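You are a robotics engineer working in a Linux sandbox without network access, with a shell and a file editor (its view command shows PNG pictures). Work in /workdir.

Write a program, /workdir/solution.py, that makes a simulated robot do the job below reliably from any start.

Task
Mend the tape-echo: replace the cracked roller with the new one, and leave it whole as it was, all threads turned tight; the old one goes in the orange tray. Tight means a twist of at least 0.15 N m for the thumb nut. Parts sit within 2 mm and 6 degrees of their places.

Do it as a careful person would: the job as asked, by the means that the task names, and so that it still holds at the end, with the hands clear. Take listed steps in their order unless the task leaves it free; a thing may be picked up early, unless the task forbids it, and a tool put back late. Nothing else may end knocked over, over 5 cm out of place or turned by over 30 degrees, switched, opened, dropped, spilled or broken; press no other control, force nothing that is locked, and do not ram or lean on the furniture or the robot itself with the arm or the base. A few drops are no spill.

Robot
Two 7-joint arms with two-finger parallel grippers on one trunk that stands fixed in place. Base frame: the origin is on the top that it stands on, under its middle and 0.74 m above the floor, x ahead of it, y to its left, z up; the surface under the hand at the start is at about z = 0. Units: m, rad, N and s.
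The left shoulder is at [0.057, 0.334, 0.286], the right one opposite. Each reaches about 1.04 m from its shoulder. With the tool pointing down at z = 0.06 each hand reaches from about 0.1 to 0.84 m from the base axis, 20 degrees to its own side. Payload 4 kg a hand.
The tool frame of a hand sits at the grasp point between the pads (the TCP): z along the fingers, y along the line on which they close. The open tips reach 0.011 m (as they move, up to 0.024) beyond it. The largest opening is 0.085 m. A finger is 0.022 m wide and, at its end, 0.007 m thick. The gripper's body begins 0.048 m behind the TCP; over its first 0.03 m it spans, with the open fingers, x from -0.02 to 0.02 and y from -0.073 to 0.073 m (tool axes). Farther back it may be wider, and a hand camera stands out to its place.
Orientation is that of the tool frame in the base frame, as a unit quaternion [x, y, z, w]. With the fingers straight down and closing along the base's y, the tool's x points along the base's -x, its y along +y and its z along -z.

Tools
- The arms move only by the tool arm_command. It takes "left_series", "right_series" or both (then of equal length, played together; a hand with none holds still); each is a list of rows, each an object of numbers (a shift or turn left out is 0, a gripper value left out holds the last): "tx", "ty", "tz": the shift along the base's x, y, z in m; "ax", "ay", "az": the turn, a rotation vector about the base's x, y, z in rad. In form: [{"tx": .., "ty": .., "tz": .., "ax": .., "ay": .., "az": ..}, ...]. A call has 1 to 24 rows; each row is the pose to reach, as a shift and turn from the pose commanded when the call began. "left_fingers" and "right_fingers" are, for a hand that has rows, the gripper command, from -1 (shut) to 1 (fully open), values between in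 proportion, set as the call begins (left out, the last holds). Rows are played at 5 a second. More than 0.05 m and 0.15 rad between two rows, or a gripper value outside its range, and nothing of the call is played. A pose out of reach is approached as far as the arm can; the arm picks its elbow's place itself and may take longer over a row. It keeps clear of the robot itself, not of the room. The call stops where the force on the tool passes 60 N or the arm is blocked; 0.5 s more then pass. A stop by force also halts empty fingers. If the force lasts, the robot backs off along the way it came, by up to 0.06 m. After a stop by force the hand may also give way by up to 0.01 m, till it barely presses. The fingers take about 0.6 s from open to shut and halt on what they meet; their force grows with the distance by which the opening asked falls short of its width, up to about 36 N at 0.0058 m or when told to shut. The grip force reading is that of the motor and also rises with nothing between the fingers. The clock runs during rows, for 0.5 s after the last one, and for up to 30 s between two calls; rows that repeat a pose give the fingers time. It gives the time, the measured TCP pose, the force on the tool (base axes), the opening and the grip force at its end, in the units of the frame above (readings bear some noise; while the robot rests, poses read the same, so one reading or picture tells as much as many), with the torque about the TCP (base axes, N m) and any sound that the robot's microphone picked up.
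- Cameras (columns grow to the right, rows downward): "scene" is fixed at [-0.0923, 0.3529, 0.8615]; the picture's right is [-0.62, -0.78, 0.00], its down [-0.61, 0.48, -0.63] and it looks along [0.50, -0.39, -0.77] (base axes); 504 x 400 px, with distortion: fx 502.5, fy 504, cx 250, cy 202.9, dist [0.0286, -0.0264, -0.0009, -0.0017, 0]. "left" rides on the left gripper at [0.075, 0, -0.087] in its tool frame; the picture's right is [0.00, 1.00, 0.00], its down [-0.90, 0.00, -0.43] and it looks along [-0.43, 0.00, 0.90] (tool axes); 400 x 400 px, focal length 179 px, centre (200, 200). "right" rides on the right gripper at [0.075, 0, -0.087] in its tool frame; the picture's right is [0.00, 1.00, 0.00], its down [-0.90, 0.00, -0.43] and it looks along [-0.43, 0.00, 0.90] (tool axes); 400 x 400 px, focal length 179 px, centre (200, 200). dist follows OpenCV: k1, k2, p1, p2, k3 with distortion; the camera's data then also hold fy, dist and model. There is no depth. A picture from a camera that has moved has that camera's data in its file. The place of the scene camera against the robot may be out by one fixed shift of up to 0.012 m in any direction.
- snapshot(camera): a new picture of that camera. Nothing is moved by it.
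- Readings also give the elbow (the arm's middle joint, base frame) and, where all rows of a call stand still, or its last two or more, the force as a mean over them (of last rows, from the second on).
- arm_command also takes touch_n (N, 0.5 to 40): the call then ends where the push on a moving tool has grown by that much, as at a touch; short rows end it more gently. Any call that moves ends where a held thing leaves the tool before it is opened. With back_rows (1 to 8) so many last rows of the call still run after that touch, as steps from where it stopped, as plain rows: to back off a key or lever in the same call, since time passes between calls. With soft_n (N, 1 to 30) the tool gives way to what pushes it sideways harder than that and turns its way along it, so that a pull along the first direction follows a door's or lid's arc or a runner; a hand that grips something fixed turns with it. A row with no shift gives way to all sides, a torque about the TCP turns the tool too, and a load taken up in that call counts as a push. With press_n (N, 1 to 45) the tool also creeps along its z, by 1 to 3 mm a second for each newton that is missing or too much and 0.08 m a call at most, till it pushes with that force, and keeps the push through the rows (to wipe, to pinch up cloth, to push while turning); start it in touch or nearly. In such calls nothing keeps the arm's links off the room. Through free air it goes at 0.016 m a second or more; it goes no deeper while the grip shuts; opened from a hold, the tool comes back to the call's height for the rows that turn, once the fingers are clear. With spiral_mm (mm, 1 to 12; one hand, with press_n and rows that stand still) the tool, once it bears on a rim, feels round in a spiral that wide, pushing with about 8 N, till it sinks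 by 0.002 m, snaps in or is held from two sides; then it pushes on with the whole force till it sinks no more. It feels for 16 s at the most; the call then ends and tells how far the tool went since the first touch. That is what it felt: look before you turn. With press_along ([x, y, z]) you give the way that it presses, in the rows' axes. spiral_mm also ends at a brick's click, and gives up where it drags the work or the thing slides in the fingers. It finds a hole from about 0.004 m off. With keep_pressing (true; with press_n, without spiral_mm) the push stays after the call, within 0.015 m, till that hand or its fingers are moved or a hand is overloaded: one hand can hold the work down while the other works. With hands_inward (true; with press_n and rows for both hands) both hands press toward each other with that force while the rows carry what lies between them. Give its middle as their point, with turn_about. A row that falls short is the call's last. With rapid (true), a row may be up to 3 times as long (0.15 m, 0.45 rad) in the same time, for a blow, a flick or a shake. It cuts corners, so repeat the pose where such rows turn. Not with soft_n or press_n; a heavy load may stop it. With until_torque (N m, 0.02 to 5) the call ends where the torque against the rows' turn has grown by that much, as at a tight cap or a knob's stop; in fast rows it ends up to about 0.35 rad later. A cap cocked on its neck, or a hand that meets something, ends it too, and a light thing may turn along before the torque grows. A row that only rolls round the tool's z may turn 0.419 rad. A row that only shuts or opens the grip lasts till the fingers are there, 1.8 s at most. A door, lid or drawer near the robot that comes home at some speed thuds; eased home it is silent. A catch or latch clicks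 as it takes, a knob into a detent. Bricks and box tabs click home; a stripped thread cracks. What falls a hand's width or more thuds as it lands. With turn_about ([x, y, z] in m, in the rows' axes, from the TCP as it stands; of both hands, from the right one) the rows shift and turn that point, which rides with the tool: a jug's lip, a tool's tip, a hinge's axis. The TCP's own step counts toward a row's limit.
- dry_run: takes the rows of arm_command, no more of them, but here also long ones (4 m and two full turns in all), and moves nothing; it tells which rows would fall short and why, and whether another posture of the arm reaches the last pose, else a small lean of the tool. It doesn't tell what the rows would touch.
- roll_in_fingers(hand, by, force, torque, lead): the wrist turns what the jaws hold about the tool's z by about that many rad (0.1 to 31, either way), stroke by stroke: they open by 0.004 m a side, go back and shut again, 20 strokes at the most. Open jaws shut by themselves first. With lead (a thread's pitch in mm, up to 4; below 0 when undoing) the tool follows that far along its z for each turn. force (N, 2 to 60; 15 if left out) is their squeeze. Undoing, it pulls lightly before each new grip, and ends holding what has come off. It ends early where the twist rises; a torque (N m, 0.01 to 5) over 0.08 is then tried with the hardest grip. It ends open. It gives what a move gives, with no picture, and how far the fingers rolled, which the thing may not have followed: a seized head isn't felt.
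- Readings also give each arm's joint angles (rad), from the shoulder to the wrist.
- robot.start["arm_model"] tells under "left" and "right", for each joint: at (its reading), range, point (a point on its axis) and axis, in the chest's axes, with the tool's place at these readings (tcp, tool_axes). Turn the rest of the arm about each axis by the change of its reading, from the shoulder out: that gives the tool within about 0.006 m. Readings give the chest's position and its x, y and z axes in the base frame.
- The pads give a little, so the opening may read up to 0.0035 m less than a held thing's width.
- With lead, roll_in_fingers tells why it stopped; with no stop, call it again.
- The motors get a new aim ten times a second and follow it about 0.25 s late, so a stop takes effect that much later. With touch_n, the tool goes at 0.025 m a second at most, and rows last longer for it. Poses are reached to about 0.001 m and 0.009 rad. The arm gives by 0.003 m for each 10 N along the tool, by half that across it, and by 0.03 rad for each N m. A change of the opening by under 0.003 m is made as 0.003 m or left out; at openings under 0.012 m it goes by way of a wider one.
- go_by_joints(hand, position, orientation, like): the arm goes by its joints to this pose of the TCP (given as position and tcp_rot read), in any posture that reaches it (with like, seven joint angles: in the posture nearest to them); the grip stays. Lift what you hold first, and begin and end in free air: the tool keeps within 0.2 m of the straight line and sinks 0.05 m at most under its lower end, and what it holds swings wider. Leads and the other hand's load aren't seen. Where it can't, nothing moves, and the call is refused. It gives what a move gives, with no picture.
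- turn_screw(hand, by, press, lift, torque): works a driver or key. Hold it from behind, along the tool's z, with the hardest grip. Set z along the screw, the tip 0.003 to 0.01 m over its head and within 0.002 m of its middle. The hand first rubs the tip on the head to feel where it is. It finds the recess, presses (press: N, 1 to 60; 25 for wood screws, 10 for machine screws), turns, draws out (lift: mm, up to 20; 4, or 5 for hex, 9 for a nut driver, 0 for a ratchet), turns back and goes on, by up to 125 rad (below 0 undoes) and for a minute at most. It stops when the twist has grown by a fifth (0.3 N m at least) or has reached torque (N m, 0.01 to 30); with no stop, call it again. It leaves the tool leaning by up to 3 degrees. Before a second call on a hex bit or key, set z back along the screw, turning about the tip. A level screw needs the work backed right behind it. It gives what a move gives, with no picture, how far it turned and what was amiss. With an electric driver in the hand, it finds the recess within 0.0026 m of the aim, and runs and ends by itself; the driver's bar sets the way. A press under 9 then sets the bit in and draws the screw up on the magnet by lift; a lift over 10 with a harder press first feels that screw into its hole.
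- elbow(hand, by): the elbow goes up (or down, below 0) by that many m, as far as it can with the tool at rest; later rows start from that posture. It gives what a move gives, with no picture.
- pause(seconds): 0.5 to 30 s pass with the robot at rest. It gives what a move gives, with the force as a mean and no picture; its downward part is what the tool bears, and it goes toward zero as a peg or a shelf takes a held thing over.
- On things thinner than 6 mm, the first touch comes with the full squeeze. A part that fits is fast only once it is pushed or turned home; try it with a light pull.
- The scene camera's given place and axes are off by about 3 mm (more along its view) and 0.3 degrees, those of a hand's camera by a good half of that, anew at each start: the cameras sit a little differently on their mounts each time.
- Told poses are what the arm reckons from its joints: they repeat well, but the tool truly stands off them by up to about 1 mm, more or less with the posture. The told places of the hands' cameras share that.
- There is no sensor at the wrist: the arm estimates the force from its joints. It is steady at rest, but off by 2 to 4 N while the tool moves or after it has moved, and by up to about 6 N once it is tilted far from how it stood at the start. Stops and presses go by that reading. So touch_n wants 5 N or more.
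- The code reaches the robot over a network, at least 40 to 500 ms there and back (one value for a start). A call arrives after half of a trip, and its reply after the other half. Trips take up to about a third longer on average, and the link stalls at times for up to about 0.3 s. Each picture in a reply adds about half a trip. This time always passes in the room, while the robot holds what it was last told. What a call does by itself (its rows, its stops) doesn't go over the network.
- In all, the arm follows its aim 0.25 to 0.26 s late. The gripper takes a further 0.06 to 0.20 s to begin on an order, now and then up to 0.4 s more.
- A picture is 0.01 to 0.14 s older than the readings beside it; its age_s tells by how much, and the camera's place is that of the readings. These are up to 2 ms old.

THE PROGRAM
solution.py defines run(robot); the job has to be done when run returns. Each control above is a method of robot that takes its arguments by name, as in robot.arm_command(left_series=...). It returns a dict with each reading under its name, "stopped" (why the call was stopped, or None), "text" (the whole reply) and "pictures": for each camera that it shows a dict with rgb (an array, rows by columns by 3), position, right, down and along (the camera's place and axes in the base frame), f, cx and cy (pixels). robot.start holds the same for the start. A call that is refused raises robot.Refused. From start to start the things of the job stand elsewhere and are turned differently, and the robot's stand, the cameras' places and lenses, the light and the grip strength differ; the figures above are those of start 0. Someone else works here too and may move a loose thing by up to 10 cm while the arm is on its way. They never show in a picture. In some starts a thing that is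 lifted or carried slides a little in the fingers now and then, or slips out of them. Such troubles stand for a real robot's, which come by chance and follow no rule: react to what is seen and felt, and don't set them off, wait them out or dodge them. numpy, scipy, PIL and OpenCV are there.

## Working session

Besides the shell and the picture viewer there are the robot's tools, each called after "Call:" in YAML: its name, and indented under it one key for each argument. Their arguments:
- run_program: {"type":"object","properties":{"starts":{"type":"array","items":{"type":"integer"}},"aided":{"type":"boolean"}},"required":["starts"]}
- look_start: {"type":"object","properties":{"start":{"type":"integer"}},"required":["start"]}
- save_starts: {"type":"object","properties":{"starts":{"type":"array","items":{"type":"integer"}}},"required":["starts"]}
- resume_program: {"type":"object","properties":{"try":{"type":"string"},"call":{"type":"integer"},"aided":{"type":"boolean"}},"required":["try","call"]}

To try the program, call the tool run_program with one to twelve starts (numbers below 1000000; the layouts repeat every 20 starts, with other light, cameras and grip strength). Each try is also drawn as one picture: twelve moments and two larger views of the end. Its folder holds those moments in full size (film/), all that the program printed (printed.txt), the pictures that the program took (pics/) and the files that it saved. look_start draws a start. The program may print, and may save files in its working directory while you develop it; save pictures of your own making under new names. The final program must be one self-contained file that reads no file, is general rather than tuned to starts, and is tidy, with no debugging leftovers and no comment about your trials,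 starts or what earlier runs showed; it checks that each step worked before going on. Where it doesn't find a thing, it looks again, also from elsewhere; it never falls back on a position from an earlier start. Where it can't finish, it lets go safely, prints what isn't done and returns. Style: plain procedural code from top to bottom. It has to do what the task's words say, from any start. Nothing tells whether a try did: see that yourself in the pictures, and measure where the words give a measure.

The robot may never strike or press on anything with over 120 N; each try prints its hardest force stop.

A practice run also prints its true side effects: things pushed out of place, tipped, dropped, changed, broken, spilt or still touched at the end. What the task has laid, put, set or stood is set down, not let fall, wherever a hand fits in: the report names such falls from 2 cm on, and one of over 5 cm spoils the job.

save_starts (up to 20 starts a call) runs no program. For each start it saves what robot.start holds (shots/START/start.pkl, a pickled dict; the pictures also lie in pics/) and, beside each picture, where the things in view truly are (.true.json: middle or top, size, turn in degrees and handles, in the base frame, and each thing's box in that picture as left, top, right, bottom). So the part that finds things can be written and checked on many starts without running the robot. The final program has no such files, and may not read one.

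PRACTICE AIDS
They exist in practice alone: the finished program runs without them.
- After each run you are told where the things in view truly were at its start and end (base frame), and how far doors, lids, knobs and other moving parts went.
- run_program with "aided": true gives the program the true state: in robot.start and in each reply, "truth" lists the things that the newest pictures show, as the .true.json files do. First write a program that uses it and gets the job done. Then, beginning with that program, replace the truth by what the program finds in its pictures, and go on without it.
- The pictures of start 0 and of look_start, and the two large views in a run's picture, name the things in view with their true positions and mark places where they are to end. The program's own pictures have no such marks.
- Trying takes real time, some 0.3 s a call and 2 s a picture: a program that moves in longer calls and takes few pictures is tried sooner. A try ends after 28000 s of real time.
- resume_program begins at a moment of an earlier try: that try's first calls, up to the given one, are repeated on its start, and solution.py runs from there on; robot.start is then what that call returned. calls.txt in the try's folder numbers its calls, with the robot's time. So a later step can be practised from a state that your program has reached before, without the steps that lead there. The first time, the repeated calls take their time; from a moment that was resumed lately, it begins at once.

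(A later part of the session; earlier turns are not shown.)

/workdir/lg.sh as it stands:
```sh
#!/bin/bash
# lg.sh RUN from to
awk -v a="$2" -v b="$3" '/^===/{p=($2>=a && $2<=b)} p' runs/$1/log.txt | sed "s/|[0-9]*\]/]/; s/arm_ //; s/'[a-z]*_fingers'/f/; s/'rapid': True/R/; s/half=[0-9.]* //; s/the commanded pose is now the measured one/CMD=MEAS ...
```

```bash
cd /workdir; tail -8 core.py; cat mk.py; cat dev.py; for s in 40 41 43 44 46 47 49 50 51 52 53 54; do echo "== $s"; grep -hE "DROP|LANDED|Mishap|GAVE|Trouble" runs/016_start$s/log.txt runs/016_start$s/printed.txt | grep -v "LANDED scene \[\]" | cut -c1-170 | awk '!s[$0]++' | head -40; done
```

```text
            print(f'Stopped: {trouble}. Not done:', ', '.join(rest[0] for rest in STEPS[index:]) + '.')
            break
    else:
        print('The echo is mended.')
    try:
        hands_clear()
    except (Mishap, robot.Refused) as trouble:
        print(f'The hand could not be drawn back: {trouble}.')
"""mk.py [stop=N] [resume=RUN:INDEX] [extra=file]"""
import sys, pickle, glob
a = dict(x.split('=') for x in sys.argv[1:])
dev = open('dev.py').read()
if 'stop' in a: dev = dev.replace('STOP_AFTER = None', f"STOP_AFTER = {a['stop']}")
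if 'resume' in a:
    run, i = a['resume'].split(':')
    n, st = pickle.load(open(glob.glob(f'runs/{run}*/state{int(i):02d}.pk')[0], 'rb'))
    dev = dev.replace('RESUME = None', f"RESUME = ({i}, {pickle.dumps(st)!r})")
    print('resume after own call', n)
src = open('core.py').read() + dev + (open(a['extra']).read() if 'extra' in a else '')
compile(src, 'solution.py', 'exec')
open('solution.py', 'w').write(src)


# ================================================================ DEV WRAPPER
import pickle, time, traceback
RESUME = None
STOP_AFTER = None
MAX_CALLS, MAX_CLOCK = 900, 1500
D = dict(n=0, k=0, truth=None, t0=None, last=None, errs=[])
TRUE = {'left nut': 'thumb nut', 'right nut': 'thumb nut', 'old roller': 'cracked roller', 'new roller': 'new roller',
        'spacer': 'brass spacer', 'cap': 'spindle cap', 'cover': 'head cover', 'tray': 'scrap tray'}


def log(*a):
    with open('log.txt', 'a') as f:
        print(*a, file=f)


class Proxy:
    def __init__(s, robot):
        s.robot, s.start, s.Refused = robot, robot.start, robot.Refused
        D['t0'] = robot.start['clock']; D['last'] = robot.start; D['truth'] = robot.start.get('truth')

    def __getattr__(s, k):
        def call(**kw):
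            D['n'] += 1
            if D['n'] > MAX_CALLS or D['last']['clock'] - D['t0'] > MAX_CLOCK:
                raise SystemExit('budget')
            try:
                r = getattr(s.robot, k)(**kw)
            except s.Refused as e:
                log(f"{D['n']} REFUSED {k} {e} {kw}")
                raise
            if 'truth' in r:
                D['truth'] = r['truth']
            if k == 'snapshot':
                D['k'] += 1
                return r
            D['last'] = r
            h = job['hand']
            skip = ('left_', 'right_', 'chest', 'clock', 'left joints', 'right joints')
            extra = [l for l in r['text'].split('\n') if not l.startswith(skip)]
            m = measured_of(r, h)
            opts = {a: (round(b, 2) if isinstance(b, float) else b) for a, b in kw.items() if 'series' not in a and a != 'hand'}
            n = len(kw.get(h + '_series', []))
            z = Rotation.from_quat(r[h + '_tcp_rot']).apply([0, 0, 1])
            log(f"{D['n']} [{r['clock']:.1f}|{time.time() % 1e4:.0f}] {k[:4]} {h[0]} n{n} {np.round(m[:3], 4).tolist()} y={np.degrees(m[3]):.1f} l={np.degrees(np.hypot(z[0], z[1])):.1f}"
                f" F={r[h + '_force']} g={r[h + '_finger_gap']} ff={r[h + '_finger_force']} {opts or ''} {extra or ''}")
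            return r
        return call


def measured_of(r, h):
    x, y, _ = Rotation.from_quat(r[h + '_tcp_rot']).apply([-1, 0, 0])
    return np.append(r[h + '_position'], nearest_turn(np.arctan2(y, x), SIDE[h] * (2.0 - r[h + '_joint angles'][6]), 2 * np.pi))


_look, _see, _see_round, _run = look, see, see_round, run


def look():
    p = _look()
    state = {k: v for k, v in job.items() if k not in ('robot', 'reading')}
    ok, jpg = cv2.imencode('.png', np.asarray(p['rgb'])[..., ::-1])
    pickle.dump((p, D['truth'], dict(job=state, step=D.get('step'), clock=D['last']['clock'])), open(f"s{D['k']:03d}.pkl", 'wb'))
    return p


def see_round(*a):
    hit = _see_round(*a)
    D.setdefault('scores', []).append(None if hit is None else round(float(hit[0]), 2))
    return hit


def see(picture, name, near, half):
    t = time.process_time(); D['scores'] = []
    place = _see(picture, name, near, half)
    true = [x for x in D['truth'] or [] if x['name'] == TRUE[name]]
    ref = near if place is None else place
    true = min(true, key=lambda x: apart(x['centre'], ref), default=None)
    err = None if true is None or place is None else np.round((place[:2] - true['centre'][:2]) * 1000, 1).tolist()
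    log(f"   SEE s{D['k']:03d} {name} half={half:.3f} -> {None if place is None else np.round(place, 4).tolist()} {D['scores']} err={err}"
        f" true={true and (true['centre'], true['tilt'])} {time.process_time() - t:.1f}s")
    return place


def wrap(index, label, step):
    def go(*a):
        D['step'] = label
        state = {k: v for k, v in job.items() if k not in ('robot', 'reading')}
        if index not in D.setdefault('seen', set()):
            pickle.dump((D['n'], state), open(f'state{index:02d}.pk', 'wb'))
        D['seen'].add(index)
        log(f"=== {index} {label} (after call {D['n']})")
        if STOP_AFTER is not None and index > STOP_AFTER:
            raise Trouble('dev stop')
        step(*a)
    return go


_print = print
def print(*a, **k):
    if 'file' not in k:
        log('PRINT', *a)
    _print(*a, **k)


def run(robot):
    STEPS[:] = [(s[0], wrap(i, s[0], s[1]), *s[2:]) for i, s in enumerate(STEPS)]
    if RESUME:
        def restore():
            job.update(pickle.loads(RESUME[1]))
        STEPS[:] = [('restore', restore)] + STEPS[RESUME[0]:]
    try:
        _run(Proxy(robot))
    except Exception:
        print(traceback.format_exc())
    print('calls', D['n'], 'clock', D['last']['clock'])
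== 40
DROP left nut take the left nut off [0.262 0.101 0.154] echo [ 0.275  0.02  -0.001]
   LANDED scene [('thumb nut', [-0.013, 0.082, 0.111], 0, -17.0), ('thumb nut', [-0.012, -0.082, 0.105], 0, -90.0)]
   LANDED left [('thumb nut', [-0.013, 0.082, 0.111], 0, -17.0), ('thumb nut', [-0.012, -0.082, 0.105], 0, -90.0)]
PRINT Mishap: the left nut slipped out of the fingers.
DROP right nut take the right nut off [ 0.262 -0.062  0.141] echo [ 0.275  0.02  -0.001]
   LANDED scene [('thumb nut', [-0.068, 0.08, 0.066], 0, -29.0), ('thumb nut', [-0.013, -0.082, 0.111], 0, -5.0)]
   LANDED left [('thumb nut', [-0.068, 0.08, 0.066], 0, -29.0), ('thumb nut', [-0.013, -0.082, 0.111], 0, -5.0)]
PRINT Mishap: the right nut slipped out of the fingers.
PRINT Mishap: the fingers lost their hold on the right nut.
PRINT Mishap: the arm did not get there (out of reach).
PRINT GAVE UP take the right nut off
DROP cap take the cap off [ 0.207 -0.026  0.148] echo [0.274 0.019 0.003]
   LANDED scene [('spindle cap', [-0.066, -0.045, 0.064], 0, -82.0)]
   LANDED left [('spindle cap', [-0.066, -0.045, 0.064], 0, -82.0)]
PRINT Mishap: the cap slipped out of the fingers.
DROP new roller put the new roller on [0.368 0.18  0.116] echo [0.274 0.019 0.003]
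   LANDED scene [('new roller', [0.095, 0.162, 0.015], 0, -21.0)]
   LANDED left [('new roller', [0.095, 0.162, 0.015], 0, -21.0)]
PRINT Mishap: the new roller slipped out of the fingers.
DROP spacer put the spacer back [ 0.205 -0.065  0.096] echo [0.274 0.019 0.003]
   LANDED scene [('brass spacer', [-0.067, -0.084, 0.062], 0, -69.0)]
   LANDED left [('brass spacer', [-0.067, -0.084, 0.062], 0, -69.0)]
PRINT Mishap: the spacer slipped out of the fingers.
DROP left nut screw the left nut on [0.217 0.099 0.149] echo [0.274 0.019 0.003]
   LANDED scene [('thumb nut', [-0.075, 0.096, 0.066], 0, 28.0), ('thumb nut', [-0.033, -0.168, 0.021], 90, -31.0)]
   LANDED left [('thumb nut', [-0.075, 0.096, 0.066], 0, 28.0), ('thumb nut', [-0.033, -0.168, 0.021], 90, -31.0)]
Mishap: the left nut slipped out of the fingers.
Mishap: the right nut slipped out of the fingers.
Mishap: the fingers lost their hold on the right nut.
Mishap: the arm did not get there (out of reach).
GAVE UP take the right nut off
Mishap: the cap slipped out of the fingers.
Mishap: the new roller slipped out of the fingers.
Mishap: the spacer slipped out of the fingers.
== 41
DROP right nut take the right nut off [ 0.233 -0.112  0.156] echo [ 0.275 -0.032 -0.002]
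   LANDED scene [('thumb nut', [-0.067, 0.081, 0.066], 0, -87.0), ('thumb nut', [-0.08, -0.081, 0.066], 180, -137.0)]
   LANDED right [('thumb nut', [-0.067, 0.081, 0.066], 0, -87.0), ('thumb nut', [-0.08, -0.081, 0.066], 180, -137.0)]
PRINT Mishap: the right nut slipped out of the fingers.
DROP cover take the cover off [0.216 0.139 0.158] echo [ 0.275 -0.032 -0.001]
   LANDED scene [('head cover', [-0.068, 0.198, 0.028], 0, -4.0)]
   LANDED right [('head cover', [-0.068, 0.198, 0.028], 0, -4.0)]
PRINT Mishap: the cover slipped out of the fingers.
DROP cap take the cap off [ 0.255 -0.077  0.13 ] echo [ 0.275 -0.032 -0.001]
   LANDED scene [('spindle cap', [-0.02, -0.043, 0.088], 0, -109.0)]
   LANDED right [('spindle cap', [-0.02, -0.043, 0.088], 0, -109.0)]
PRINT Mishap: the cap slipped out of the fingers.
DROP spacer take the spacer off [ 0.247 -0.067  0.127] echo [ 0.275 -0.032 -0.001]
   LANDED scene [('brass spacer', [-0.04, -0.019, 0.062], 180, 160.0)]
   LANDED right [('brass spacer', [-0.04, -0.019, 0.062], 180, 160.0)]
PRINT Mishap: the spacer slipped out of the fingers.
PRINT Mishap: the fingers met something over the spacer.
DROP new roller put the new roller on [ 0.298 -0.036  0.123] echo [ 0.275 -0.032 -0.001]
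   LANDED scene [('new roller', [0.021, -0.008, 0.065], 0, -87.0)]
   LANDED right [('new roller', [0.021, -0.008, 0.065], 0, -87.0)]
PRINT Mishap: the new roller slipped out of the fingers.
DROP spacer put the spacer back [ 0.208 -0.026  0.099] echo [ 0.275 -0.032 -0.001]
   LANDED scene [('brass spacer', [-0.066, 0.007, 0.062], 180, 165.0)]
   LANDED right [('brass spacer', [-0.066, 0.007, 0.062], 180, 165.0)]
DROP cap press the cap on [ 0.226 -0.07   0.122] echo [ 0.275 -0.032 -0.001]
   LANDED scene [('spindle cap', [-0.048, -0.038, 0.064], 0, -75.0)]
   LANDED right [('spindle cap', [-0.048, -0.038, 0.064], 0, -75.0)]
PRINT Mishap: the right nut did not catch its thread.
DROP right nut screw the right nut on [ 0.248 -0.113  0.148] echo [ 0.275 -0.032 -0.001]
   LANDED scene [('thumb nut', [-0.012, 0.083, 0.105], 0, -38.0), ('thumb nut', [-0.03, -0.082, 0.105], 180, 55.0)]
   LANDED right [('thumb nut', [-0.012, 0.083, 0.105], 0, -38.0), ('thumb nut', [-0.03, -0.082, 0.105], 180, 55.0)]
PRINT GAVE UP screw the right nut on
Mishap: the right nut slipped out of the fingers.
Mishap: the cover slipped out of the fingers.
Mishap: the cap slipped out of the fingers.
Mishap: the spacer slipped out of the fingers.
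Mishap: the fingers met something over the spacer.
Mishap: the new roller slipped out of the fingers.
Mishap: the right nut did not catch its thread.
GAVE UP screw the right nut on
== 43
DROP right nut take the right nut off [ 0.254 -0.012  0.16 ] echo [0.275 0.07  0.003]
   LANDED scene [('thumb nut', [-0.067, 0.06, 0.066], 0, 108.0), ('thumb nut', [-0.023, -0.088, 0.107], 34, -57.0)]
   LANDED left [('thumb nut', [-0.067, 0.06, 0.066], 0, 108.0), ('thumb nut', [-0.023, -0.088, 0.107], 34, -57.0)]
PRINT Mishap: the right nut slipped out of the fingers.
DROP cap take the cap off [0.224 0.025 0.126] echo [0.275 0.07  0.001]
   LANDED scene [('spindle cap', [-0.054, -0.046, 0.064], 0, -89.0)]
   LANDED left [('spindle cap', [-0.054, -0.046, 0.064], 0, -89.0)]
PRINT Mishap: the cap slipped out of the fingers.
DROP spacer put the spacer back [0.208 0.064 0.106] echo [0.275 0.07  0.001]
   LANDED scene [('brass spacer', [-0.067, -0.006, 0.062], 0, -71.0)]
   LANDED left [('brass spacer', [-0.067, -0.006, 0.062], 0, -71.0)]
PRINT Mishap: the spacer slipped out of the fingers.
DROP cap press the cap on [0.209 0.025 0.113] echo [0.275 0.07  0.001]
   LANDED scene [('spindle cap', [-0.066, -0.046, 0.064], 0, -88.0)]
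   LANDED left [('spindle cap', [-0.066, -0.046, 0.064], 0, -88.0)]
DROP cover put the cover back [ 0.206 -0.141  0.049] echo [0.275 0.07  0.001]
   LANDED scene [('head cover', [-0.07, -0.215, 0.028], 0, -179.0)]
   LANDED left [('head cover', [-0.07, -0.215, 0.028], 0, -179.0)]
PRINT Mishap: the cover slipped out of the fingers.
DROP left nut screw the left nut on [0.263 0.152 0.147] echo [0.275 0.07  0.001]
   LANDED scene [('thumb nut', [-0.013, 0.082, 0.111], 0, -8.0), ('thumb nut', [-0.061, -0.086, 0.066], 0, -62.0)]
   LANDED left [('thumb nut', [-0.013, 0.082, 0.111], 0, -8.0), ('thumb nut', [-0.061, -0.086, 0.066], 0, -62.0)]
PRINT Mishap: the left nut slipped out of the fingers.
Mishap: the right nut slipped out of the fingers.
Mishap: the cap slipped out of the fingers.
Mishap: the spacer slipped out of the fingers.
Mishap: the cover slipped out of the fingers.
Mishap: the left nut slipped out of the fingers.
== 44
DROP right nut take the right nut off [ 0.269 -0.011  0.151] echo [ 0.325  0.069 -0.009]
   LANDED scene [('thumb nut', [-0.066, 0.082, 0.066], 0, 126.0), ('thumb nut', [-0.059, -0.078, 0.066], 0, 146.0)]
   LANDED left [('thumb nut', [-0.066, 0.082, 0.066], 0, 126.0), ('thumb nut', [-0.059, -0.078, 0.066], 0, 146.0)]
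PRINT Mishap: the right nut slipped out of the fingers.
DROP cover take the cover off [0.312 0.07  0.098] echo [ 0.324  0.069 -0.007]
   LANDED scene [('head cover', [-0.012, -0.0, 0.079], 0, -90.0)]
   LANDED left [('head cover', [-0.012, -0.0, 0.079], 0, -90.0)]
PRINT Mishap: the cover slipped out of the fingers.
DROP spacer take the spacer off [0.296 0.036 0.127] echo [ 0.324  0.069 -0.007]
   LANDED scene [('brass spacer', [-0.051, -0.005, 0.062], 180, 168.0)]
   LANDED left [('brass spacer', [-0.051, -0.005, 0.062], 180, 168.0)]
PRINT Mishap: the spacer slipped out of the fingers.
DROP old roller put the cracked roller in the tray [ 0.419 -0.154  0.133] echo [ 0.324  0.069 -0.007]
   LANDED scene [('cracked roller', [0.093, -0.225, 0.019], 0, -65.0)]
   LANDED left [('cracked roller', [0.093, -0.225, 0.019], 0, -65.0)]
PRINT Mishap: the old roller slipped out of the fingers.
DROP spacer put the spacer back [0.276 0.056 0.122] echo [ 0.324  0.069 -0.007]
   LANDED scene [('brass spacer', [-0.037, -0.024, 0.062], 180, 86.0)]
   LANDED left [('brass spacer', [-0.037, -0.024, 0.062], 180, 86.0)]
DROP cap press the cap on [0.257 0.035 0.119] echo [ 0.324  0.069 -0.007]
   LANDED scene [('spindle cap', [-0.067, -0.034, 0.064], 0, -87.0)]
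   LANDED left [('spindle cap', [-0.067, -0.034, 0.064], 0, -87.0)]
PRINT Mishap: the cap slipped out of the fingers.
DROP cover put the cover back [ 0.252 -0.14   0.124] echo [ 0.324  0.069 -0.007]
   LANDED scene [('head cover', [-0.068, -0.199, 0.028], 0, 168.0)]
   LANDED left [('head cover', [-0.068, -0.199, 0.028], 0, 168.0)]
DROP left nut screw the left nut on [0.259 0.15  0.1  ] echo [ 0.324  0.069 -0.007]
   LANDED scene [('thumb nut', [-0.064, 0.093, 0.066], 0, 144.0), ('thumb nut', [-0.067, -0.078, 0.066], 0, 145.0)]
   LANDED left [('thumb nut', [-0.064, 0.093, 0.066], 0, 144.0), ('thumb nut', [-0.067, -0.078, 0.066], 0, 145.0)]
PRINT Mishap: the left nut slipped out of the fingers.
DROP right nut screw the right nut on [ 0.286 -0.011  0.148] echo [ 0.324  0.069 -0.007]
< truncated lines 276-318 >
...0.258 0.036 0.104] echo [0.324 0.069 0.005]
   LANDED scene [('spindle cap', [-0.067, -0.032, 0.064], 0, -76.0)]
   LANDED left [('spindle cap', [-0.067, -0.032, 0.064], 0, -76.0)]
DROP left nut screw the left nut on [0.3   0.152 0.148] echo [0.324 0.069 0.005]
   LANDED scene [('thumb nut', [-0.057, 0.093, 0.066], 180, 158.0), ('thumb nut', [-0.065, -0.079, 0.066], 0, -89.0)]
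   LANDED left [('thumb nut', [-0.057, 0.093, 0.066], 180, 158.0), ('thumb nut', [-0.065, -0.079, 0.066], 0, -89.0)]
PRINT Mishap: the left nut did not catch its thread.
PRINT GAVE UP screw the left nut on
== 47
DROP left nut take the left nut off [0.312 0.152 0.141] echo [0.325 0.07  0.   ]
   LANDED scene [('thumb nut', [-0.025, 0.053, 0.105], 180, -49.0), ('thumb nut', [-0.012, -0.082, 0.105], 0, -90.0)]
   LANDED left [('thumb nut', [-0.025, 0.053, 0.105], 180, -49.0), ('thumb nut', [-0.012, -0.082, 0.105], 0, -90.0)]
PRINT Mishap: the left nut slipped out of the fingers.
DROP cap take the cap off [0.305 0.026 0.122] echo [0.324 0.07  0.007]
   LANDED scene [('spindle cap', [-0.019, -0.045, 0.088], 0, -103.0)]
   LANDED left [('spindle cap', [-0.019, -0.045, 0.088], 0, -103.0)]
PRINT Mishap: the cap slipped out of the fingers.
DROP spacer take the spacer off [0.296 0.034 0.127] echo [0.324 0.07  0.007]
   LANDED scene [('brass spacer', [-0.038, -0.024, 0.062], 0, -90.0)]
   LANDED left [('brass spacer', [-0.038, -0.024, 0.062], 0, -90.0)]
PRINT Mishap: the spacer slipped out of the fingers.
PRINT Mishap: the fingers met something over the spacer.
DROP new roller put the new roller on [0.442 0.12  0.058] echo [0.324 0.07  0.007]
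   LANDED scene [('new roller', [0.118, 0.05, 0.015], 0, -21.0)]
   LANDED left [('new roller', [0.118, 0.05, 0.015], 0, -21.0)]
PRINT Mishap: the new roller slipped out of the fingers.
DROP cap press the cap on [0.257 0.035 0.12 ] echo [0.324 0.07  0.007]
   LANDED scene [('spindle cap', [-0.067, -0.035, 0.064], 0, -59.0)]
   LANDED left [('spindle cap', [-0.067, -0.035, 0.064], 0, -59.0)]
DROP cover put the cover back [0.298 0.017 0.158] echo [0.324 0.07  0.007]
   LANDED scene [('head cover', [-0.019, -0.028, 0.087], 22, -98.0)]
   LANDED left [('head cover', [-0.019, -0.028, 0.087], 22, -98.0)]
PRINT Mishap: the cover slipped out of the fingers.
PRINT Mishap: the fingers missed the cover.
PRINT Mishap: the cover is not in its seat.
PRINT Mishap: the cover was not found.
PRINT GAVE UP put the cover back
Mishap: the left nut slipped out of the fingers.
Mishap: the cap slipped out of the fingers.
Mishap: the spacer slipped out of the fingers.
Mishap: the fingers met something over the spacer.
Mishap: the new roller slipped out of the fingers.
Mishap: the cover slipped out of the fingers.
Mishap: the fingers missed the cover.
Mishap: the cover is not in its seat.
Mishap: the cover was not found.
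GAVE UP put the cover back
== 49
DROP right nut take the right nut off [ 0.262 -0.061  0.155] echo [0.275 0.021 0.004]
   LANDED scene [('thumb nut', [-0.068, 0.078, 0.066], 0, 108.0), ('thumb nut', [-0.012, -0.083, 0.111], 0, -20.0)]
   LANDED left [('thumb nut', [-0.068, 0.078, 0.066], 0, 108.0), ('thumb nut', [-0.012, -0.083, 0.111], 0, -20.0)]
PRINT Mishap: the right nut slipped out of the fingers.
PRINT Mishap: the fingers lost their hold on the right nut.
PRINT Mishap: the arm did not get there (out of reach).
PRINT GAVE UP take the right nut off
DROP cover take the cover off [0.258 0.006 0.157] echo [0.274 0.021 0.005]
   LANDED scene [('head cover', [-0.021, -0.055, 0.091], 17, -105.0)]
   LANDED left [('head cover', [-0.021, -0.055, 0.091], 17, -105.0)]
PRINT Mishap: the cover slipped out of the fingers.
PRINT Mishap: the cover was not found.
PRINT GAVE UP take the cover off
Mishap: the right nut slipped out of the fingers.
Mishap: the fingers lost their hold on the right nut.
Mishap: the arm did not get there (out of reach).
GAVE UP take the right nut off
Mishap: the cover slipped out of the fingers.
Mishap: the cover was not found.
GAVE UP take the cover off
== 50
DROP left nut take the left nut off [0.285 0.151 0.155] echo [ 0.325  0.07  -0.002]
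   LANDED scene [('thumb nut', [-0.083, 0.08, 0.066], 180, -31.0), ('thumb nut', [-0.012, -0.082, 0.105], 0, -90.0)]
   LANDED left [('thumb nut', [-0.083, 0.08, 0.066], 180, -31.0), ('thumb nut', [-0.012, -0.082, 0.105], 0, -90.0)]
PRINT Mishap: the left nut slipped out of the fingers.
DROP right nut take the right nut off [ 0.281 -0.011  0.154] echo [ 0.325  0.07  -0.002]
   LANDED scene [('thumb nut', [-0.067, 0.08, 0.066], 180, -31.0), ('thumb nut', [-0.077, -0.078, 0.066], 180, -26.0)]
   LANDED left [('thumb nut', [-0.067, 0.08, 0.066], 180, -31.0), ('thumb nut', [-0.077, -0.078, 0.066], 180, -26.0)]
PRINT Mishap: the right nut slipped out of the fingers.
DROP old roller put the cracked roller in the tray [ 0.324 -0.004  0.147] echo [0.325 0.07  0.004]
   LANDED scene [('cracked roller', [0.01, -0.088, 0.065], 0, -88.0)]
   LANDED left [('cracked roller', [0.01, -0.088, 0.065], 0, -88.0)]
PRINT Mishap: the old roller slipped out of the fingers.
DROP new roller put the new roller on [0.343 0.051 0.123] echo [0.325 0.07  0.004]
   LANDED scene [('new roller', [0.002, -0.028, 0.065], 0, 122.0)]
   LANDED left [('new roller', [0.002, -0.028, 0.065], 0, 122.0)]
PRINT Mishap: the new roller slipped out of the fingers.
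PRINT Mishap: the fingers met something over the new roller.
PRINT Mishap: the left nut did not catch its thread.
DROP left nut screw the left nut on [0.264 0.154 0.147] echo [0.325 0.07  0.004]
   LANDED scene [('thumb nut', [-0.058, 0.086, 0.066], 180, 3.0), ('thumb nut', [-0.065, -0.08, 0.066], 180, -26.0)]
   LANDED left [('thumb nut', [-0.058, 0.086, 0.066], 180, 3.0), ('thumb nut', [-0.065, -0.08, 0.066], 180, -26.0)]
PRINT GAVE UP screw the left nut on
DROP right nut screw the right nut on [ 0.292 -0.012  0.148] echo [0.325 0.07  0.004]
   LANDED scene [('thumb nut', [-0.067, 0.084, 0.066], 180, 17.0), ('thumb nut', [-0.035, -0.079, 0.104], 177, 137.0)]
   LANDED left [('thumb nut', [-0.067, 0.084, 0.066], 180, 17.0), ('thumb nut', [-0.035, -0.079, 0.104], 177, 137.0)]
PRINT Mishap: the right nut did not catch its thread.
PRINT GAVE UP screw the right nut on
Mishap: the left nut slipped out of the fingers.
Mishap: the right nut slipped out of the fingers.
Mishap: the old roller slipped out of the fingers.
Mishap: the new roller slipped out of the fingers.
Mishap: the fingers met something over the new roller.
Mishap: the left nut did not catch its thread.
GAVE UP screw the left nut on
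Mishap: the right nut did not catch its thread.
GAVE UP screw the right nut on
== 51
DROP right nut take the right nut off [ 0.265 -0.161  0.15 ] echo [ 0.325 -0.08   0.001]
   LANDED scene [('thumb nut', [-0.067, 0.08, 0.066], 0, -83.0), ('thumb nut', [-0.063, -0.08, 0.066], 0, -65.0)]
   LANDED right [('thumb nut', [-0.067, 0.08, 0.066], 0, -83.0), ('thumb nut', [-0.063, -0.08, 0.066], 0, -65.0)]
PRINT Mishap: the right nut slipped out of the fingers.
DROP cover take the cover off [0.279 0.041 0.158] echo [ 0.324 -0.081 -0.   ]
   LANDED scene [('head cover', [-0.073, 0.14, 0.068], 28, -29.0)]
   LANDED right [('head cover', [-0.073, 0.14, 0.068], 28, -29.0)]
PRINT Mishap: the cover slipped out of the fingers.
PRINT Mishap: the cover was not found.
PRINT GAVE UP take the cover off
Mishap: the right nut slipped out of the fingers.
Mishap: the cover slipped out of the fingers.
Mishap: the cover was not found.
GAVE UP take the cover off
== 52
DROP left nut take the left nut off [0.299 0.151 0.16 ] echo [0.326 0.069 0.001]
   LANDED scene [('thumb nut', [-0.026, 0.08, 0.107], 32, -60.0), ('thumb nut', [-0.013, -0.081, 0.105], 0, -90.0)]
   LANDED left [('thumb nut', [-0.026, 0.08, 0.107], 32, -60.0), ('thumb nut', [-0.013, -0.081, 0.105], 0, -90.0)]
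PRINT Mishap: the left nut slipped out of the fingers.
DROP right nut take the right nut off [ 0.312 -0.013  0.141] echo [0.326 0.069 0.001]
   LANDED scene [('thumb nut', [-0.06, 0.082, 0.066], 0, -58.0), ('thumb nut', [-0.014, -0.082, 0.111], 0, -7.0)]
   LANDED left [('thumb nut', [-0.06, 0.082, 0.066], 0, -58.0), ('thumb nut', [-0.014, -0.082, 0.111], 0, -7.0)]
PRINT Mishap: the right nut slipped out of the fingers.
PRINT Mishap: the fingers lost their hold on the right nut.
PRINT Mishap: the arm did not get there (out of reach).
PRINT GAVE UP take the right nut off
DROP cap take the cap off [0.305 0.025 0.124] echo [0.324 0.069 0.007]
   LANDED scene [('spindle cap', [-0.02, -0.043, 0.089], 21, -106.0)]
   LANDED left [('spindle cap', [-0.02, -0.043, 0.089], 21, -106.0)]
PRINT Mishap: the cap slipped out of the fingers.
DROP old roller put the cracked roller in the tray [ 0.42  -0.156  0.069] echo [0.324 0.069 0.007]
   LANDED scene [('cracked roller', [0.095, -0.225, 0.019], 0, -64.0)]
   LANDED left [('cracked roller', [0.095, -0.225, 0.019], 0, -64.0)]
PRINT Mishap: the old roller slipped out of the fingers.
DROP new roller put the new roller on [0.42  0.231 0.112] echo [0.324 0.069 0.007]
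   LANDED scene [('new roller', [0.097, 0.164, 0.015], 0, -41.0)]
   LANDED left [('new roller', [0.097, 0.164, 0.015], 0, -41.0)]
PRINT Mishap: the new roller slipped out of the fingers.
DROP spacer put the spacer back [0.257 0.063 0.097] echo [0.324 0.069 0.007]
   LANDED scene [('brass spacer', [-0.067, -0.005, 0.062], 0, -65.0)]
   LANDED left [('brass spacer', [-0.067, -0.005, 0.062], 0, -65.0)]
PRINT Mishap: the spacer slipped out of the fingers.
DROP cap press the cap on [0.257 0.024 0.09 ] echo [0.324 0.069 0.007]
   LANDED scene [('spindle cap', [-0.067, -0.045, 0.064], 0, -73.0)]
   LANDED left [('spindle cap', [-0.067, -0.045, 0.064], 0, -73.0)]
DROP cover put the cover back [ 0.258 -0.13   0.158] echo [0.324 0.069 0.007]
   LANDED scene [('head cover', [-0.017, -0.225, 0.041], 172, -149.0)]
   LANDED left [('head cover', [-0.017, -0.225, 0.041], 172, -149.0)]
PRINT Mishap: the cover slipped out of the fingers.
PRINT Mishap: the cover was not found.
PRINT GAVE UP put the cover back
Mishap: the left nut slipped out of the fingers.
Mishap: the right nut slipped out of the fingers.
Mishap: the fingers lost their hold on the right nut.
Mishap: the arm did not get there (out of reach).
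== 53
DROP left nut take the left nut off [0.217 0.101 0.15 ] echo [0.275 0.02  0.004]
   LANDED scene [('thumb nut', [-0.063, 0.089, 0.066], 180, -76.0), ('thumb nut', [-0.012, -0.082, 0.105], 0, -90.0)]
   LANDED left [('thumb nut', [-0.063, 0.089, 0.066], 180, -76.0), ('thumb nut', [-0.012, -0.082, 0.105], 0, -90.0)]
PRINT Mishap: the left nut slipped out of the fingers.
DROP spacer take the spacer off [ 0.255 -0.024  0.126] echo [0.274 0.02  0.01 ]
   LANDED scene [('brass spacer', [-0.019, -0.045, 0.079], 0, -100.0)]
   LANDED left [('brass spacer', [-0.019, -0.045, 0.079], 0, -100.0)]
PRINT Mishap: the spacer slipped out of the fingers.
DROP old roller put the cracked roller in the tray [ 0.365 -0.202  0.138] echo [0.274 0.02  0.01 ]
   LANDED scene [('cracked roller', [0.092, -0.223, 0.019], 0, -65.0)]
   LANDED left [('cracked roller', [0.092, -0.223, 0.019], 0, -65.0)]
PRINT Mishap: the old roller slipped out of the fingers.
DROP spacer put the spacer back [0.223 0.008 0.123] echo [0.274 0.02  0.01 ]
   LANDED scene [('brass spacer', [-0.041, -0.023, 0.062], 0, -78.0)]
   LANDED left [('brass spacer', [-0.041, -0.023, 0.062], 0, -78.0)]
PRINT Mishap: the fingers met something over the spacer.
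DROP cap press the cap on [ 0.228 -0.019  0.122] echo [0.274 0.02  0.01 ]
   LANDED scene [('spindle cap', [-0.065, -0.043, 0.064], 180, -81.0)]
   LANDED left [('spindle cap', [-0.065, -0.043, 0.064], 180, -81.0)]
PRINT Mishap: the cap slipped out of the fingers.
PRINT Mishap: the cap did not snap home.
PRINT GAVE UP press the cap on
DROP left nut screw the left nut on [0.238 0.105 0.148] echo [0.274 0.02  0.01 ]
   LANDED scene [('thumb nut', [-0.034, 0.084, 0.104], 177, 85.0), ('thumb nut', [-0.066, -0.081, 0.066], 0, 116.0)]
   LANDED left [('thumb nut', [-0.034, 0.084, 0.104], 177, 85.0), ('thumb nut', [-0.066, -0.081, 0.066], 0, 116.0)]
PRINT Mishap: the left nut did not catch its thread.
PRINT GAVE UP screw the left nut on
PRINT Mishap: the right nut slipped out of the fingers.
DROP right nut screw the right nut on [ 0.208 -0.062  0.1  ] echo [0.274 0.02  0.01 ]
   LANDED scene [('thumb nut', [-0.066, 0.083, 0.066], 180, 107.0), ('thumb nut', [-0.066, -0.087, 0.066], 0, 113.0)]
   LANDED left [('thumb nut', [-0.066, 0.083, 0.066], 180, 107.0), ('thumb nut', [-0.066, -0.087, 0.066], 0, 113.0)]
Mishap: the left nut slipped out of the fingers.
Mishap: the spacer slipped out of the fingers.
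Mishap: the old roller slipped out of the fingers.
Mishap: the fingers met something over the spacer.
Mishap: the cap slipped out of the fingers.
Mishap: the cap did not snap home.
GAVE UP press the cap on
Mishap: the left nut did not catch its thread.
GAVE UP screw the left nut on
== 54
DROP left nut take the left nut off [0.311 0.152 0.152] echo [0.324 0.07  0.001]
   LANDED scene [('thumb nut', [-0.012, 0.082, 0.111], 0, -11.0), ('thumb nut', [-0.011, -0.082, 0.105], 0, -90.0)]
   LANDED left [('thumb nut', [-0.012, 0.082, 0.111], 0, -11.0), ('thumb nut', [-0.011, -0.082, 0.105], 0, -90.0)]
PRINT Mishap: the left nut slipped out of the fingers.
DROP spacer take the spacer off [0.305 0.025 0.117] echo [0.323 0.07  0.007]
   LANDED scene [('brass spacer', [-0.018, -0.045, 0.079], 0, -90.0)]
   LANDED left [('brass spacer', [-0.018, -0.045, 0.079], 0, -90.0)]
PRINT Mishap: the spacer slipped out of the fingers.
PRINT Mishap: the new roller slipped out of the fingers.
DROP new roller put the new roller on [0.429 0.102 0.038] echo [0.323 0.07  0.007]
   LANDED scene [('new roller', [0.107, 0.031, 0.015], 180, 45.0)]
   LANDED left [('new roller', [0.107, 0.031, 0.015], 180, 45.0)]
DROP spacer put the spacer back [0.255 0.075 0.104] echo [0.323 0.07  0.007]
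   LANDED scene [('brass spacer', [-0.067, 0.005, 0.062], 0, -70.0)]
   LANDED left [('brass spacer', [-0.067, 0.005, 0.062], 0, -70.0)]
DROP cap press the cap on [0.269 0.032 0.122] echo [0.323 0.07  0.007]
   LANDED scene [('spindle cap', [-0.053, -0.038, 0.064], 0, -94.0)]
   LANDED left [('spindle cap', [-0.053, -0.038, 0.064], 0, -94.0)]
PRINT Mishap: the cap slipped out of the fingers.
DROP left nut screw the left nut on [0.258 0.15  0.103] echo [0.323 0.07  0.007]
   LANDED scene [('thumb nut', [-0.065, 0.08, 0.066], 0, -12.0), ('thumb nut', [-0.066, -0.08, 0.066], 0, 103.0)]
   LANDED left [('thumb nut', [-0.065, 0.08, 0.066], 0, -12.0), ('thumb nut', [-0.066, -0.08, 0.066], 0, 103.0)]
PRINT Mishap: the right nut slipped out of the fingers.
Mishap: the left nut slipped out of the fingers.
Mishap: the spacer slipped out of the fingers.
Mishap: the new roller slipped out of the fingers.
Mishap: the cap slipped out of the fingers.
Mishap: the right nut slipped out of the fingers.
```

```bash
cd /workdir; ./lg.sh 016_start40 4 4 220 | awk '/DROP/{p=1} p' | head -60
```

```text
DROP right nut take the right nut off [ 0.262 -0.062  0.141] echo [ 0.275  0.02  -0.001]
83 [226.2] l n2 [0.2622,-0.062,0.1597] y=243.1 l=0.3 F=[-2.2,-0.5,-0.8] g=0.0296 ff=0.1 {f: -0.3} 
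84 [227.7] l n3 [0.2622,-0.0622,0.1592] y=243.1 l=0.3 F=[-1.9,0.4,0.3] g=0.0 ff=34.3 {f: -1} 
   LANDED scene [('thumb nut',[-0.068,0.08,0.066],0,-29.0),('thumb nut',[-0.013,-0.082,0.111],0,-5.0)]
   LANDED left [('thumb nut',[-0.068,0.08,0.066],0,-29.0),('thumb nut',[-0.013,-0.082,0.111],0,-5.0)]
PRINT Mishap: the right nut slipped out of the fingers.
85 [229.0] l n2 [0.2622,-0.0623,0.1591] y=243.1 l=0.3 F=[-1.8,0.5,0.3] g=0.0119 ff=0.0 {f: -0.72} 
86 [229.7] l n1 [0.2622,-0.0623,0.1591] y=243.1 l=0.3 F=[-1.8,0.5,0.4] g=0.0119 ff=0.1  
=== 4 take the right nut off (after call 86)
87 [230.5] l n1 [0.2618,-0.062,0.1636] y=243.1 l=0.4 F=[-1.0,-0.1,-0.7] g=0.0119 ff=0.1  
88 [234.2] l n11 [0.2621,-0.0619,0.1633] y=-0.1 l=0.2 F=[-1.1,-0.3,0.1] g=0.0401 ff=0.0 {R,f: -0.07} 
   SEE s012 right nut -> [0.261,-0.0622,0.1042,0.0] [None,0.26,0.67] err=[-1.0,-0.2] true=([0.262,-0.062,0.111],0) 0.1s
90 [235.2] l n1 [0.2611,-0.0617,0.1629] y=0.2 l=0.0 F=[-1.4,-0.4,0.6] g=0.0401 ff=0.0 {f: -0.07} 
   SEE s013 right nut -> [0.2614,-0.0622,0.1042,0.0] [None,None,0.69] err=[-0.6,-0.2] true=([0.262,-0.062,0.111],0) 0.2s
92 [237.3] l n4 [0.261,-0.0624,0.1499] y=-78.0 l=0.2 F=[-0.3,1.2,-1.2] g=0.0401 ff=0.0 {R} 
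93 [238.5] l n1 [0.261,-0.0623,0.15] y=-77.9 l=0.2 F=[-0.2,1.1,-1.5] g=0.036 ff=0.0 {f: -0.16} 
94 [240.1] l n5 [0.261,-0.0625,0.1303] y=-78.0 l=0.2 F=[0.9,2.4,-0.4] g=0.036 ff=0.1 {'touch_n': 10} 
95 [241.2] l n2 [0.2621,-0.0619,0.1308] y=-77.9 l=0.2 F=[2.8,3.5,-0.4] g=0.0231 ff=42.4 {f: -1.0} 
96 [246.5] l n16 [0.2607,-0.0642,0.1342] y=243.1 l=0.3 F=[0.0,2.3,2.8] g=0.0235 ff=42.8 {R,f: -1.0} 
97 [247.6] l n3 [0.261,-0.0628,0.1364] y=243.1 l=0.3 F=[0.0,0.0,-2.4] g=0.0235 ff=43.2 {'touch_n': 8} 
98 [248.4] l n1 [0.261,-0.0638,0.1343] y=242.9 l=0.3 F=[0.1,0.2,-0.8] g=0.0235 ff=42.4  
99 [254.1] l n16 [0.2606,-0.0642,0.1299] y=-78.2 l=0.6 F=[0.1,0.0,0.2] g=0.036 ff=0.0 {R,f: -0.16} 
100 [259.8] l n16 [0.2611,-0.0642,0.1307] y=242.9 l=0.1 F=[-0.2,1.5,-1.9] g=0.0054 ff=42.3 {R,f: -1.0} 
PRINT Mishap: the fingers lost their hold on the right nut.
101 [260.9] l n2 [0.2604,-0.0642,0.1309] y=242.9 l=0.4 F=[-0.6,0.0,-1.4] g=0.018 ff=0.0 {f: -0.59} 
102 [261.6] l n1 [0.2605,-0.0638,0.1498] y=242.9 l=0.3 F=[0.5,0.8,-2.1] g=0.018 ff=0.0  
=== 4 take the right nut off (after call 102)
103 [262.4] l n1 [0.2604,-0.0632,0.1634] y=242.9 l=0.2 F=[1.6,1.5,-1.5] g=0.018 ff=0.0  
104 [266.1] l n11 [0.2634,-0.0618,0.1638] y=-0.1 l=0.4 F=[-1.3,1.4,-2.2] g=0.0401 ff=0.0 {R,f: -0.07} 
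   SEE s014 right nut -> [0.2553,-0.0624,0.098,0.0] [None,0.26,None] err=[11.3,89.6] true=([0.244,-0.152,0.021],90) 0.1s
106 [267.1] l n1 [0.2556,-0.0625,0.1567] y=0.1 l=0.4 F=[0.5,1.7,0.4] g=0.0401 ff=0.0 {f: -0.07} 
   SEE s015 right nut -> None [None,None,None] err=None true=([0.244,-0.152,0.021],90) 0.1s
108 [268.0] l n1 [0.2555,-0.062,0.17] y=0.0 l=0.1 F=[-0.4,1.9,-2.5] g=0.0401 ff=0.1  
109 [269.5] l n2 [0.3025,-0.0624,0.1704] y=0.0 l=0.3 F=[-2.8,1.1,-0.1] g=0.0853 ff=0.1 {f: 1.0} 
   SEE s016 right nut -> [0.3651,-0.0459,0.009,0.0] [None,0.31,None,0.26,None,None] err=[121.1,106.1] true=([0.244,-0.152,0.021],90) 3.0s
111 [275.4] l n8 [0.3648,-0.0465,0.15] y=180.1 l=0.4 F=[0.3,0.6,-0.4] g=0.0391 ff=0.0 {R,f: -0.07} 
112 [276.4] l n2 [0.3643,-0.0472,0.0812] y=180.0 l=0.4 F=[-5.0,3.6,26.1] g=0.0405 ff=5.4 {f: -0.07} 
PRINT Mishap: the arm did not get there (out of reach).
113 [278.4] l n2 [0.3645,-0.0467,0.0814] y=180.0 l=0.4 F=[-0.9,0.8,-1.9] g=0.0524 ff=0.0 {f: 0.24} 
114 [280.0] l n4 [0.3645,-0.046,0.1367] y=179.9 l=0.5 F=[-0.5,0.8,-1.1] g=0.0524 ff=0.1  
PRINT Mishap: the arm did not get there (out of reach).
PRINT GAVE UP take the right nut off
115 [280.7] l n1 [0.3648,-0.0453,0.15] y=180.0 l=0.5 F=[-0.5,1.1,-1.5] g=0.0524 ff=0.0  
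```

```bash
cd /workdir; ./lg.sh 016_start49 4 4 220 | awk '/DROP/{p=1} p' | head -30;  ./lg.sh 016_start40 3 3 200 | awk '/DROP/{p=1} p' | head -30
```

```text
DROP right nut take the right nut off [ 0.262 -0.061  0.155] echo [0.275 0.021 0.004]
68 [210.2] l n2 [0.2622,-0.0608,0.1626] y=242.9 l=0.5 F=[-0.8,-1.7,1.2] g=0.0296 ff=0.1 {f: -0.3} 
69 [211.9] l n3 [0.2622,-0.0607,0.1625] y=242.9 l=0.5 F=[-0.9,-1.6,1.2] g=0.0 ff=30.8 {f: -1} 
   LANDED scene [('thumb nut',[-0.068,0.078,0.066],0,108.0),('thumb nut',[-0.012,-0.083,0.111],0,-20.0)]
   LANDED left [('thumb nut',[-0.068,0.078,0.066],0,108.0),('thumb nut',[-0.012,-0.083,0.111],0,-20.0)]
PRINT Mishap: the right nut slipped out of the fingers.
70 [213.6] l n2 [0.2622,-0.0607,0.1625] y=242.9 l=0.5 F=[-0.9,-1.7,1.1] g=0.0122 ff=0.1 {f: -0.72} 
71 [214.4] l n1 [0.2622,-0.0607,0.1625] y=242.9 l=0.5 F=[-0.9,-1.6,1.1] g=0.0122 ff=0.1  
=== 4 take the right nut off (after call 71)
72 [218.1] l n11 [0.2624,-0.0607,0.1636] y=0.2 l=0.3 F=[-1.0,-0.5,1.0] g=0.0399 ff=0.1 {R,f: -0.07} 
   SEE s010 right nut -> [0.2614,-0.0611,0.1042,0.0] [None,0.27,0.61] err=[-1.6,0.9] true=([0.263,-0.062,0.111],0) 0.1s
74 [219.3] l n1 [0.2614,-0.0614,0.1634] y=0.5 l=0.4 F=[0.3,-0.5,1.9] g=0.0399 ff=0.1 {f: -0.07} 
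   SEE s011 right nut -> [0.2614,-0.0611,0.1042,0.0] [None,0.3,0.65] err=[-1.6,0.9] true=([0.263,-0.062,0.111],0) 0.1s
76 [221.7] l n4 [0.2605,-0.0614,0.1499] y=-78.1 l=0.4 F=[-1.0,-0.8,3.2] g=0.0399 ff=0.1 {R} 
77 [223.0] l n1 [0.2612,-0.0613,0.15] y=-78.0 l=0.2 F=[-0.1,0.4,2.3] g=0.0361 ff=0.1 {f: -0.16} 
78 [224.7] l n5 [0.2613,-0.0612,0.1304] y=-78.0 l=0.2 F=[-0.5,0.1,3.1] g=0.0361 ff=0.1 {'touch_n': 10} 
79 [226.1] l n2 [0.2627,-0.061,0.1304] y=-77.9 l=0.2 F=[1.7,0.2,3.2] g=0.0239 ff=37.6 {f: -1.0} 
80 [231.4] l n16 [0.261,-0.0627,0.1345] y=243.3 l=0.5 F=[0.2,-1.0,5.0] g=0.0232 ff=37.9 {R,f: -1.0} 
81 [232.7] l n3 [0.2609,-0.0612,0.1362] y=243.2 l=0.4 F=[-1.2,-1.2,2.1] g=0.0232 ff=37.9 {'touch_n': 8} 
82 [233.5] l n1 [0.2619,-0.0626,0.1344] y=243.1 l=0.3 F=[-1.3,-0.4,3.2] g=0.0232 ff=38.0  
83 [239.3] l n16 [0.2614,-0.0631,0.1305] y=-78.2 l=0.3 F=[-0.6,-1.3,0.7] g=0.0361 ff=0.1 {R,f: -0.16} 
84 [245.1] l n16 [0.2608,-0.0632,0.1314] y=243.1 l=0.3 F=[-0.4,0.3,1.3] g=0.0057 ff=36.5 {R,f: -1.0} 
PRINT Mishap: the fingers lost their hold on the right nut.
85 [247.0] l n2 [0.2603,-0.0629,0.1339] y=242.9 l=0.2 F=[-0.1,-1.6,1.6] g=0.0179 ff=0.1 {f: -0.58} 
86 [247.8] l n1 [0.2608,-0.0627,0.1492] y=242.8 l=0.2 F=[-0.6,0.0,1.9] g=0.0179 ff=0.1  
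=== 4 take the right nut off (after call 86)
87 [248.7] l n1 [0.2608,-0.0625,0.1625] y=242.9 l=0.3 F=[-0.2,0.1,2.6] g=0.0179 ff=0.2  
88 [252.5] l n11 [0.2629,-0.0617,0.1635] y=-0.1 l=0.4 F=[-0.6,-0.9,3.2] g=0.0399 ff=0.1 {R,f: -0.07} 
   SEE s012 right nut -> None [None,None,None] err=None true=([0.319,-0.177,0.021],90) 0.1s
90 [253.7] l n1 [0.2633,-0.0611,0.1692] y=0.2 l=0.3 F=[-0.9,0.2,0.3] g=0.0399 ff=0.1  
DROP left nut take the left nut off [0.262 0.101 0.154] echo [ 0.275  0.02  -0.001]
39 [111.1] l n2 [0.2617,0.1014,0.1633] y=242.9 l=0.3 F=[1.4,-0.5,-1.2] g=0.0296 ff=0.1 {f: -0.3} 
40 [112.5] l n3 [0.2617,0.1013,0.1633] y=242.9 l=0.3 F=[1.6,-0.4,-1.3] g=0.0 ff=34.5 {f: -1} 
   LANDED scene [('thumb nut',[-0.013,0.082,0.111],0,-17.0),('thumb nut',[-0.012,-0.082,0.105],0,-90.0)]
   LANDED left [('thumb nut',[-0.013,0.082,0.111],0,-17.0),('thumb nut',[-0.012,-0.082,0.105],0,-90.0)]
PRINT Mishap: the left nut slipped out of the fingers.
41 [114.0] l n2 [0.2617,0.1014,0.1632] y=242.9 l=0.3 F=[1.6,-0.5,-1.3] g=0.0119 ff=0.2 {f: -0.72} 
42 [114.8] l n1 [0.2617,0.1013,0.1632] y=242.9 l=0.3 F=[1.4,-0.5,-1.2] g=0.0119 ff=0.0  
=== 3 take the left nut off (after call 42)
43 [118.5] l n11 [0.2624,0.1013,0.1635] y=-0.2 l=0.0 F=[-0.4,1.5,-0.3] g=0.0401 ff=0.1 {R,f: -0.07} 
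   SEE s008 left nut -> [0.2613,0.1017,0.1042,0.0] [None,0.28,0.68] err=[-0.7,-0.3] true=([0.262,0.102,0.111],0) 0.1s
45 [119.5] l n1 [0.261,0.1017,0.1634] y=-0.0 l=0.3 F=[-0.4,1.1,-0.4] g=0.0401 ff=0.1 {f: -0.07} 
   SEE s009 left nut -> [0.2609,0.1013,0.1042,0.0] [None,0.28,0.71] err=[-1.1,-0.7] true=([0.262,0.102,0.111],0) 0.1s
47 [121.3] l n4 [0.2606,0.101,0.1496] y=-78.3 l=0.2 F=[0.4,1.3,-0.9] g=0.0401 ff=0.2 {R} 
48 [122.6] l n1 [0.2613,0.1019,0.1498] y=-77.7 l=0.2 F=[-1.2,0.1,-1.2] g=0.036 ff=0.1 {f: -0.16} 
49 [124.2] l n5 [0.2611,0.1016,0.1297] y=-77.7 l=0.3 F=[0.2,1.0,-1.0] g=0.036 ff=0.1 {'touch_n': 10} 
50 [125.5] l n2 [0.2618,0.1017,0.1307] y=-78.1 l=0.2 F=[1.6,2.0,-0.1] g=0.0241 ff=42.6 {f: -1.0} 
51 [130.5] l n16 [0.2615,0.1013,0.1307] y=243.3 l=0.2 F=[1.3,1.9,0.0] g=0.0241 ff=42.4 {R,f: -1.0} 
52 [131.7] l n3 [0.2614,0.1014,0.1357] y=243.1 l=0.1 F=[1.9,0.6,-1.1] g=0.0241 ff=42.7 {'touch_n': 8} 
53 [132.8] l n3 [0.261,0.1022,0.164] y=243.1 l=0.1 F=[1.2,1.6,-0.1] g=0.0241 ff=42.8  
54 [136.5] l n11 [0.2084,0.0996,0.1481] y=-0.1 l=0.3 F=[-1.2,1.1,-1.9] g=0.0241 ff=43.0 {R} 
55 [137.6] l n2 [0.2081,0.0998,0.1037] y=0.0 l=0.2 F=[-0.1,-0.2,-0.3] g=0.0241 ff=43.0  
56 [139.5] l n7 [0.2069,0.0996,0.0833] y=-0.0 l=0.3 F=[-0.3,0.7,0.7] g=0.0241 ff=43.0 {'touch_n': 7} ["stopped in row 7 (left hand): the force on the tool changed by as much as was asked; the commande
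57 [140.7] l n2 [0.2069,0.0996,0.0833] y=-0.0 l=0.3 F=[-0.1,0.7,-0.1] g=0.0357 ff=0.1 {f: -0.16} 
58 [141.4] l n1 [0.2078,0.0995,0.1132] y=-0.0 l=0.3 F=[0.4,1.6,-1.4] g=0.0357 ff=0.1  
```

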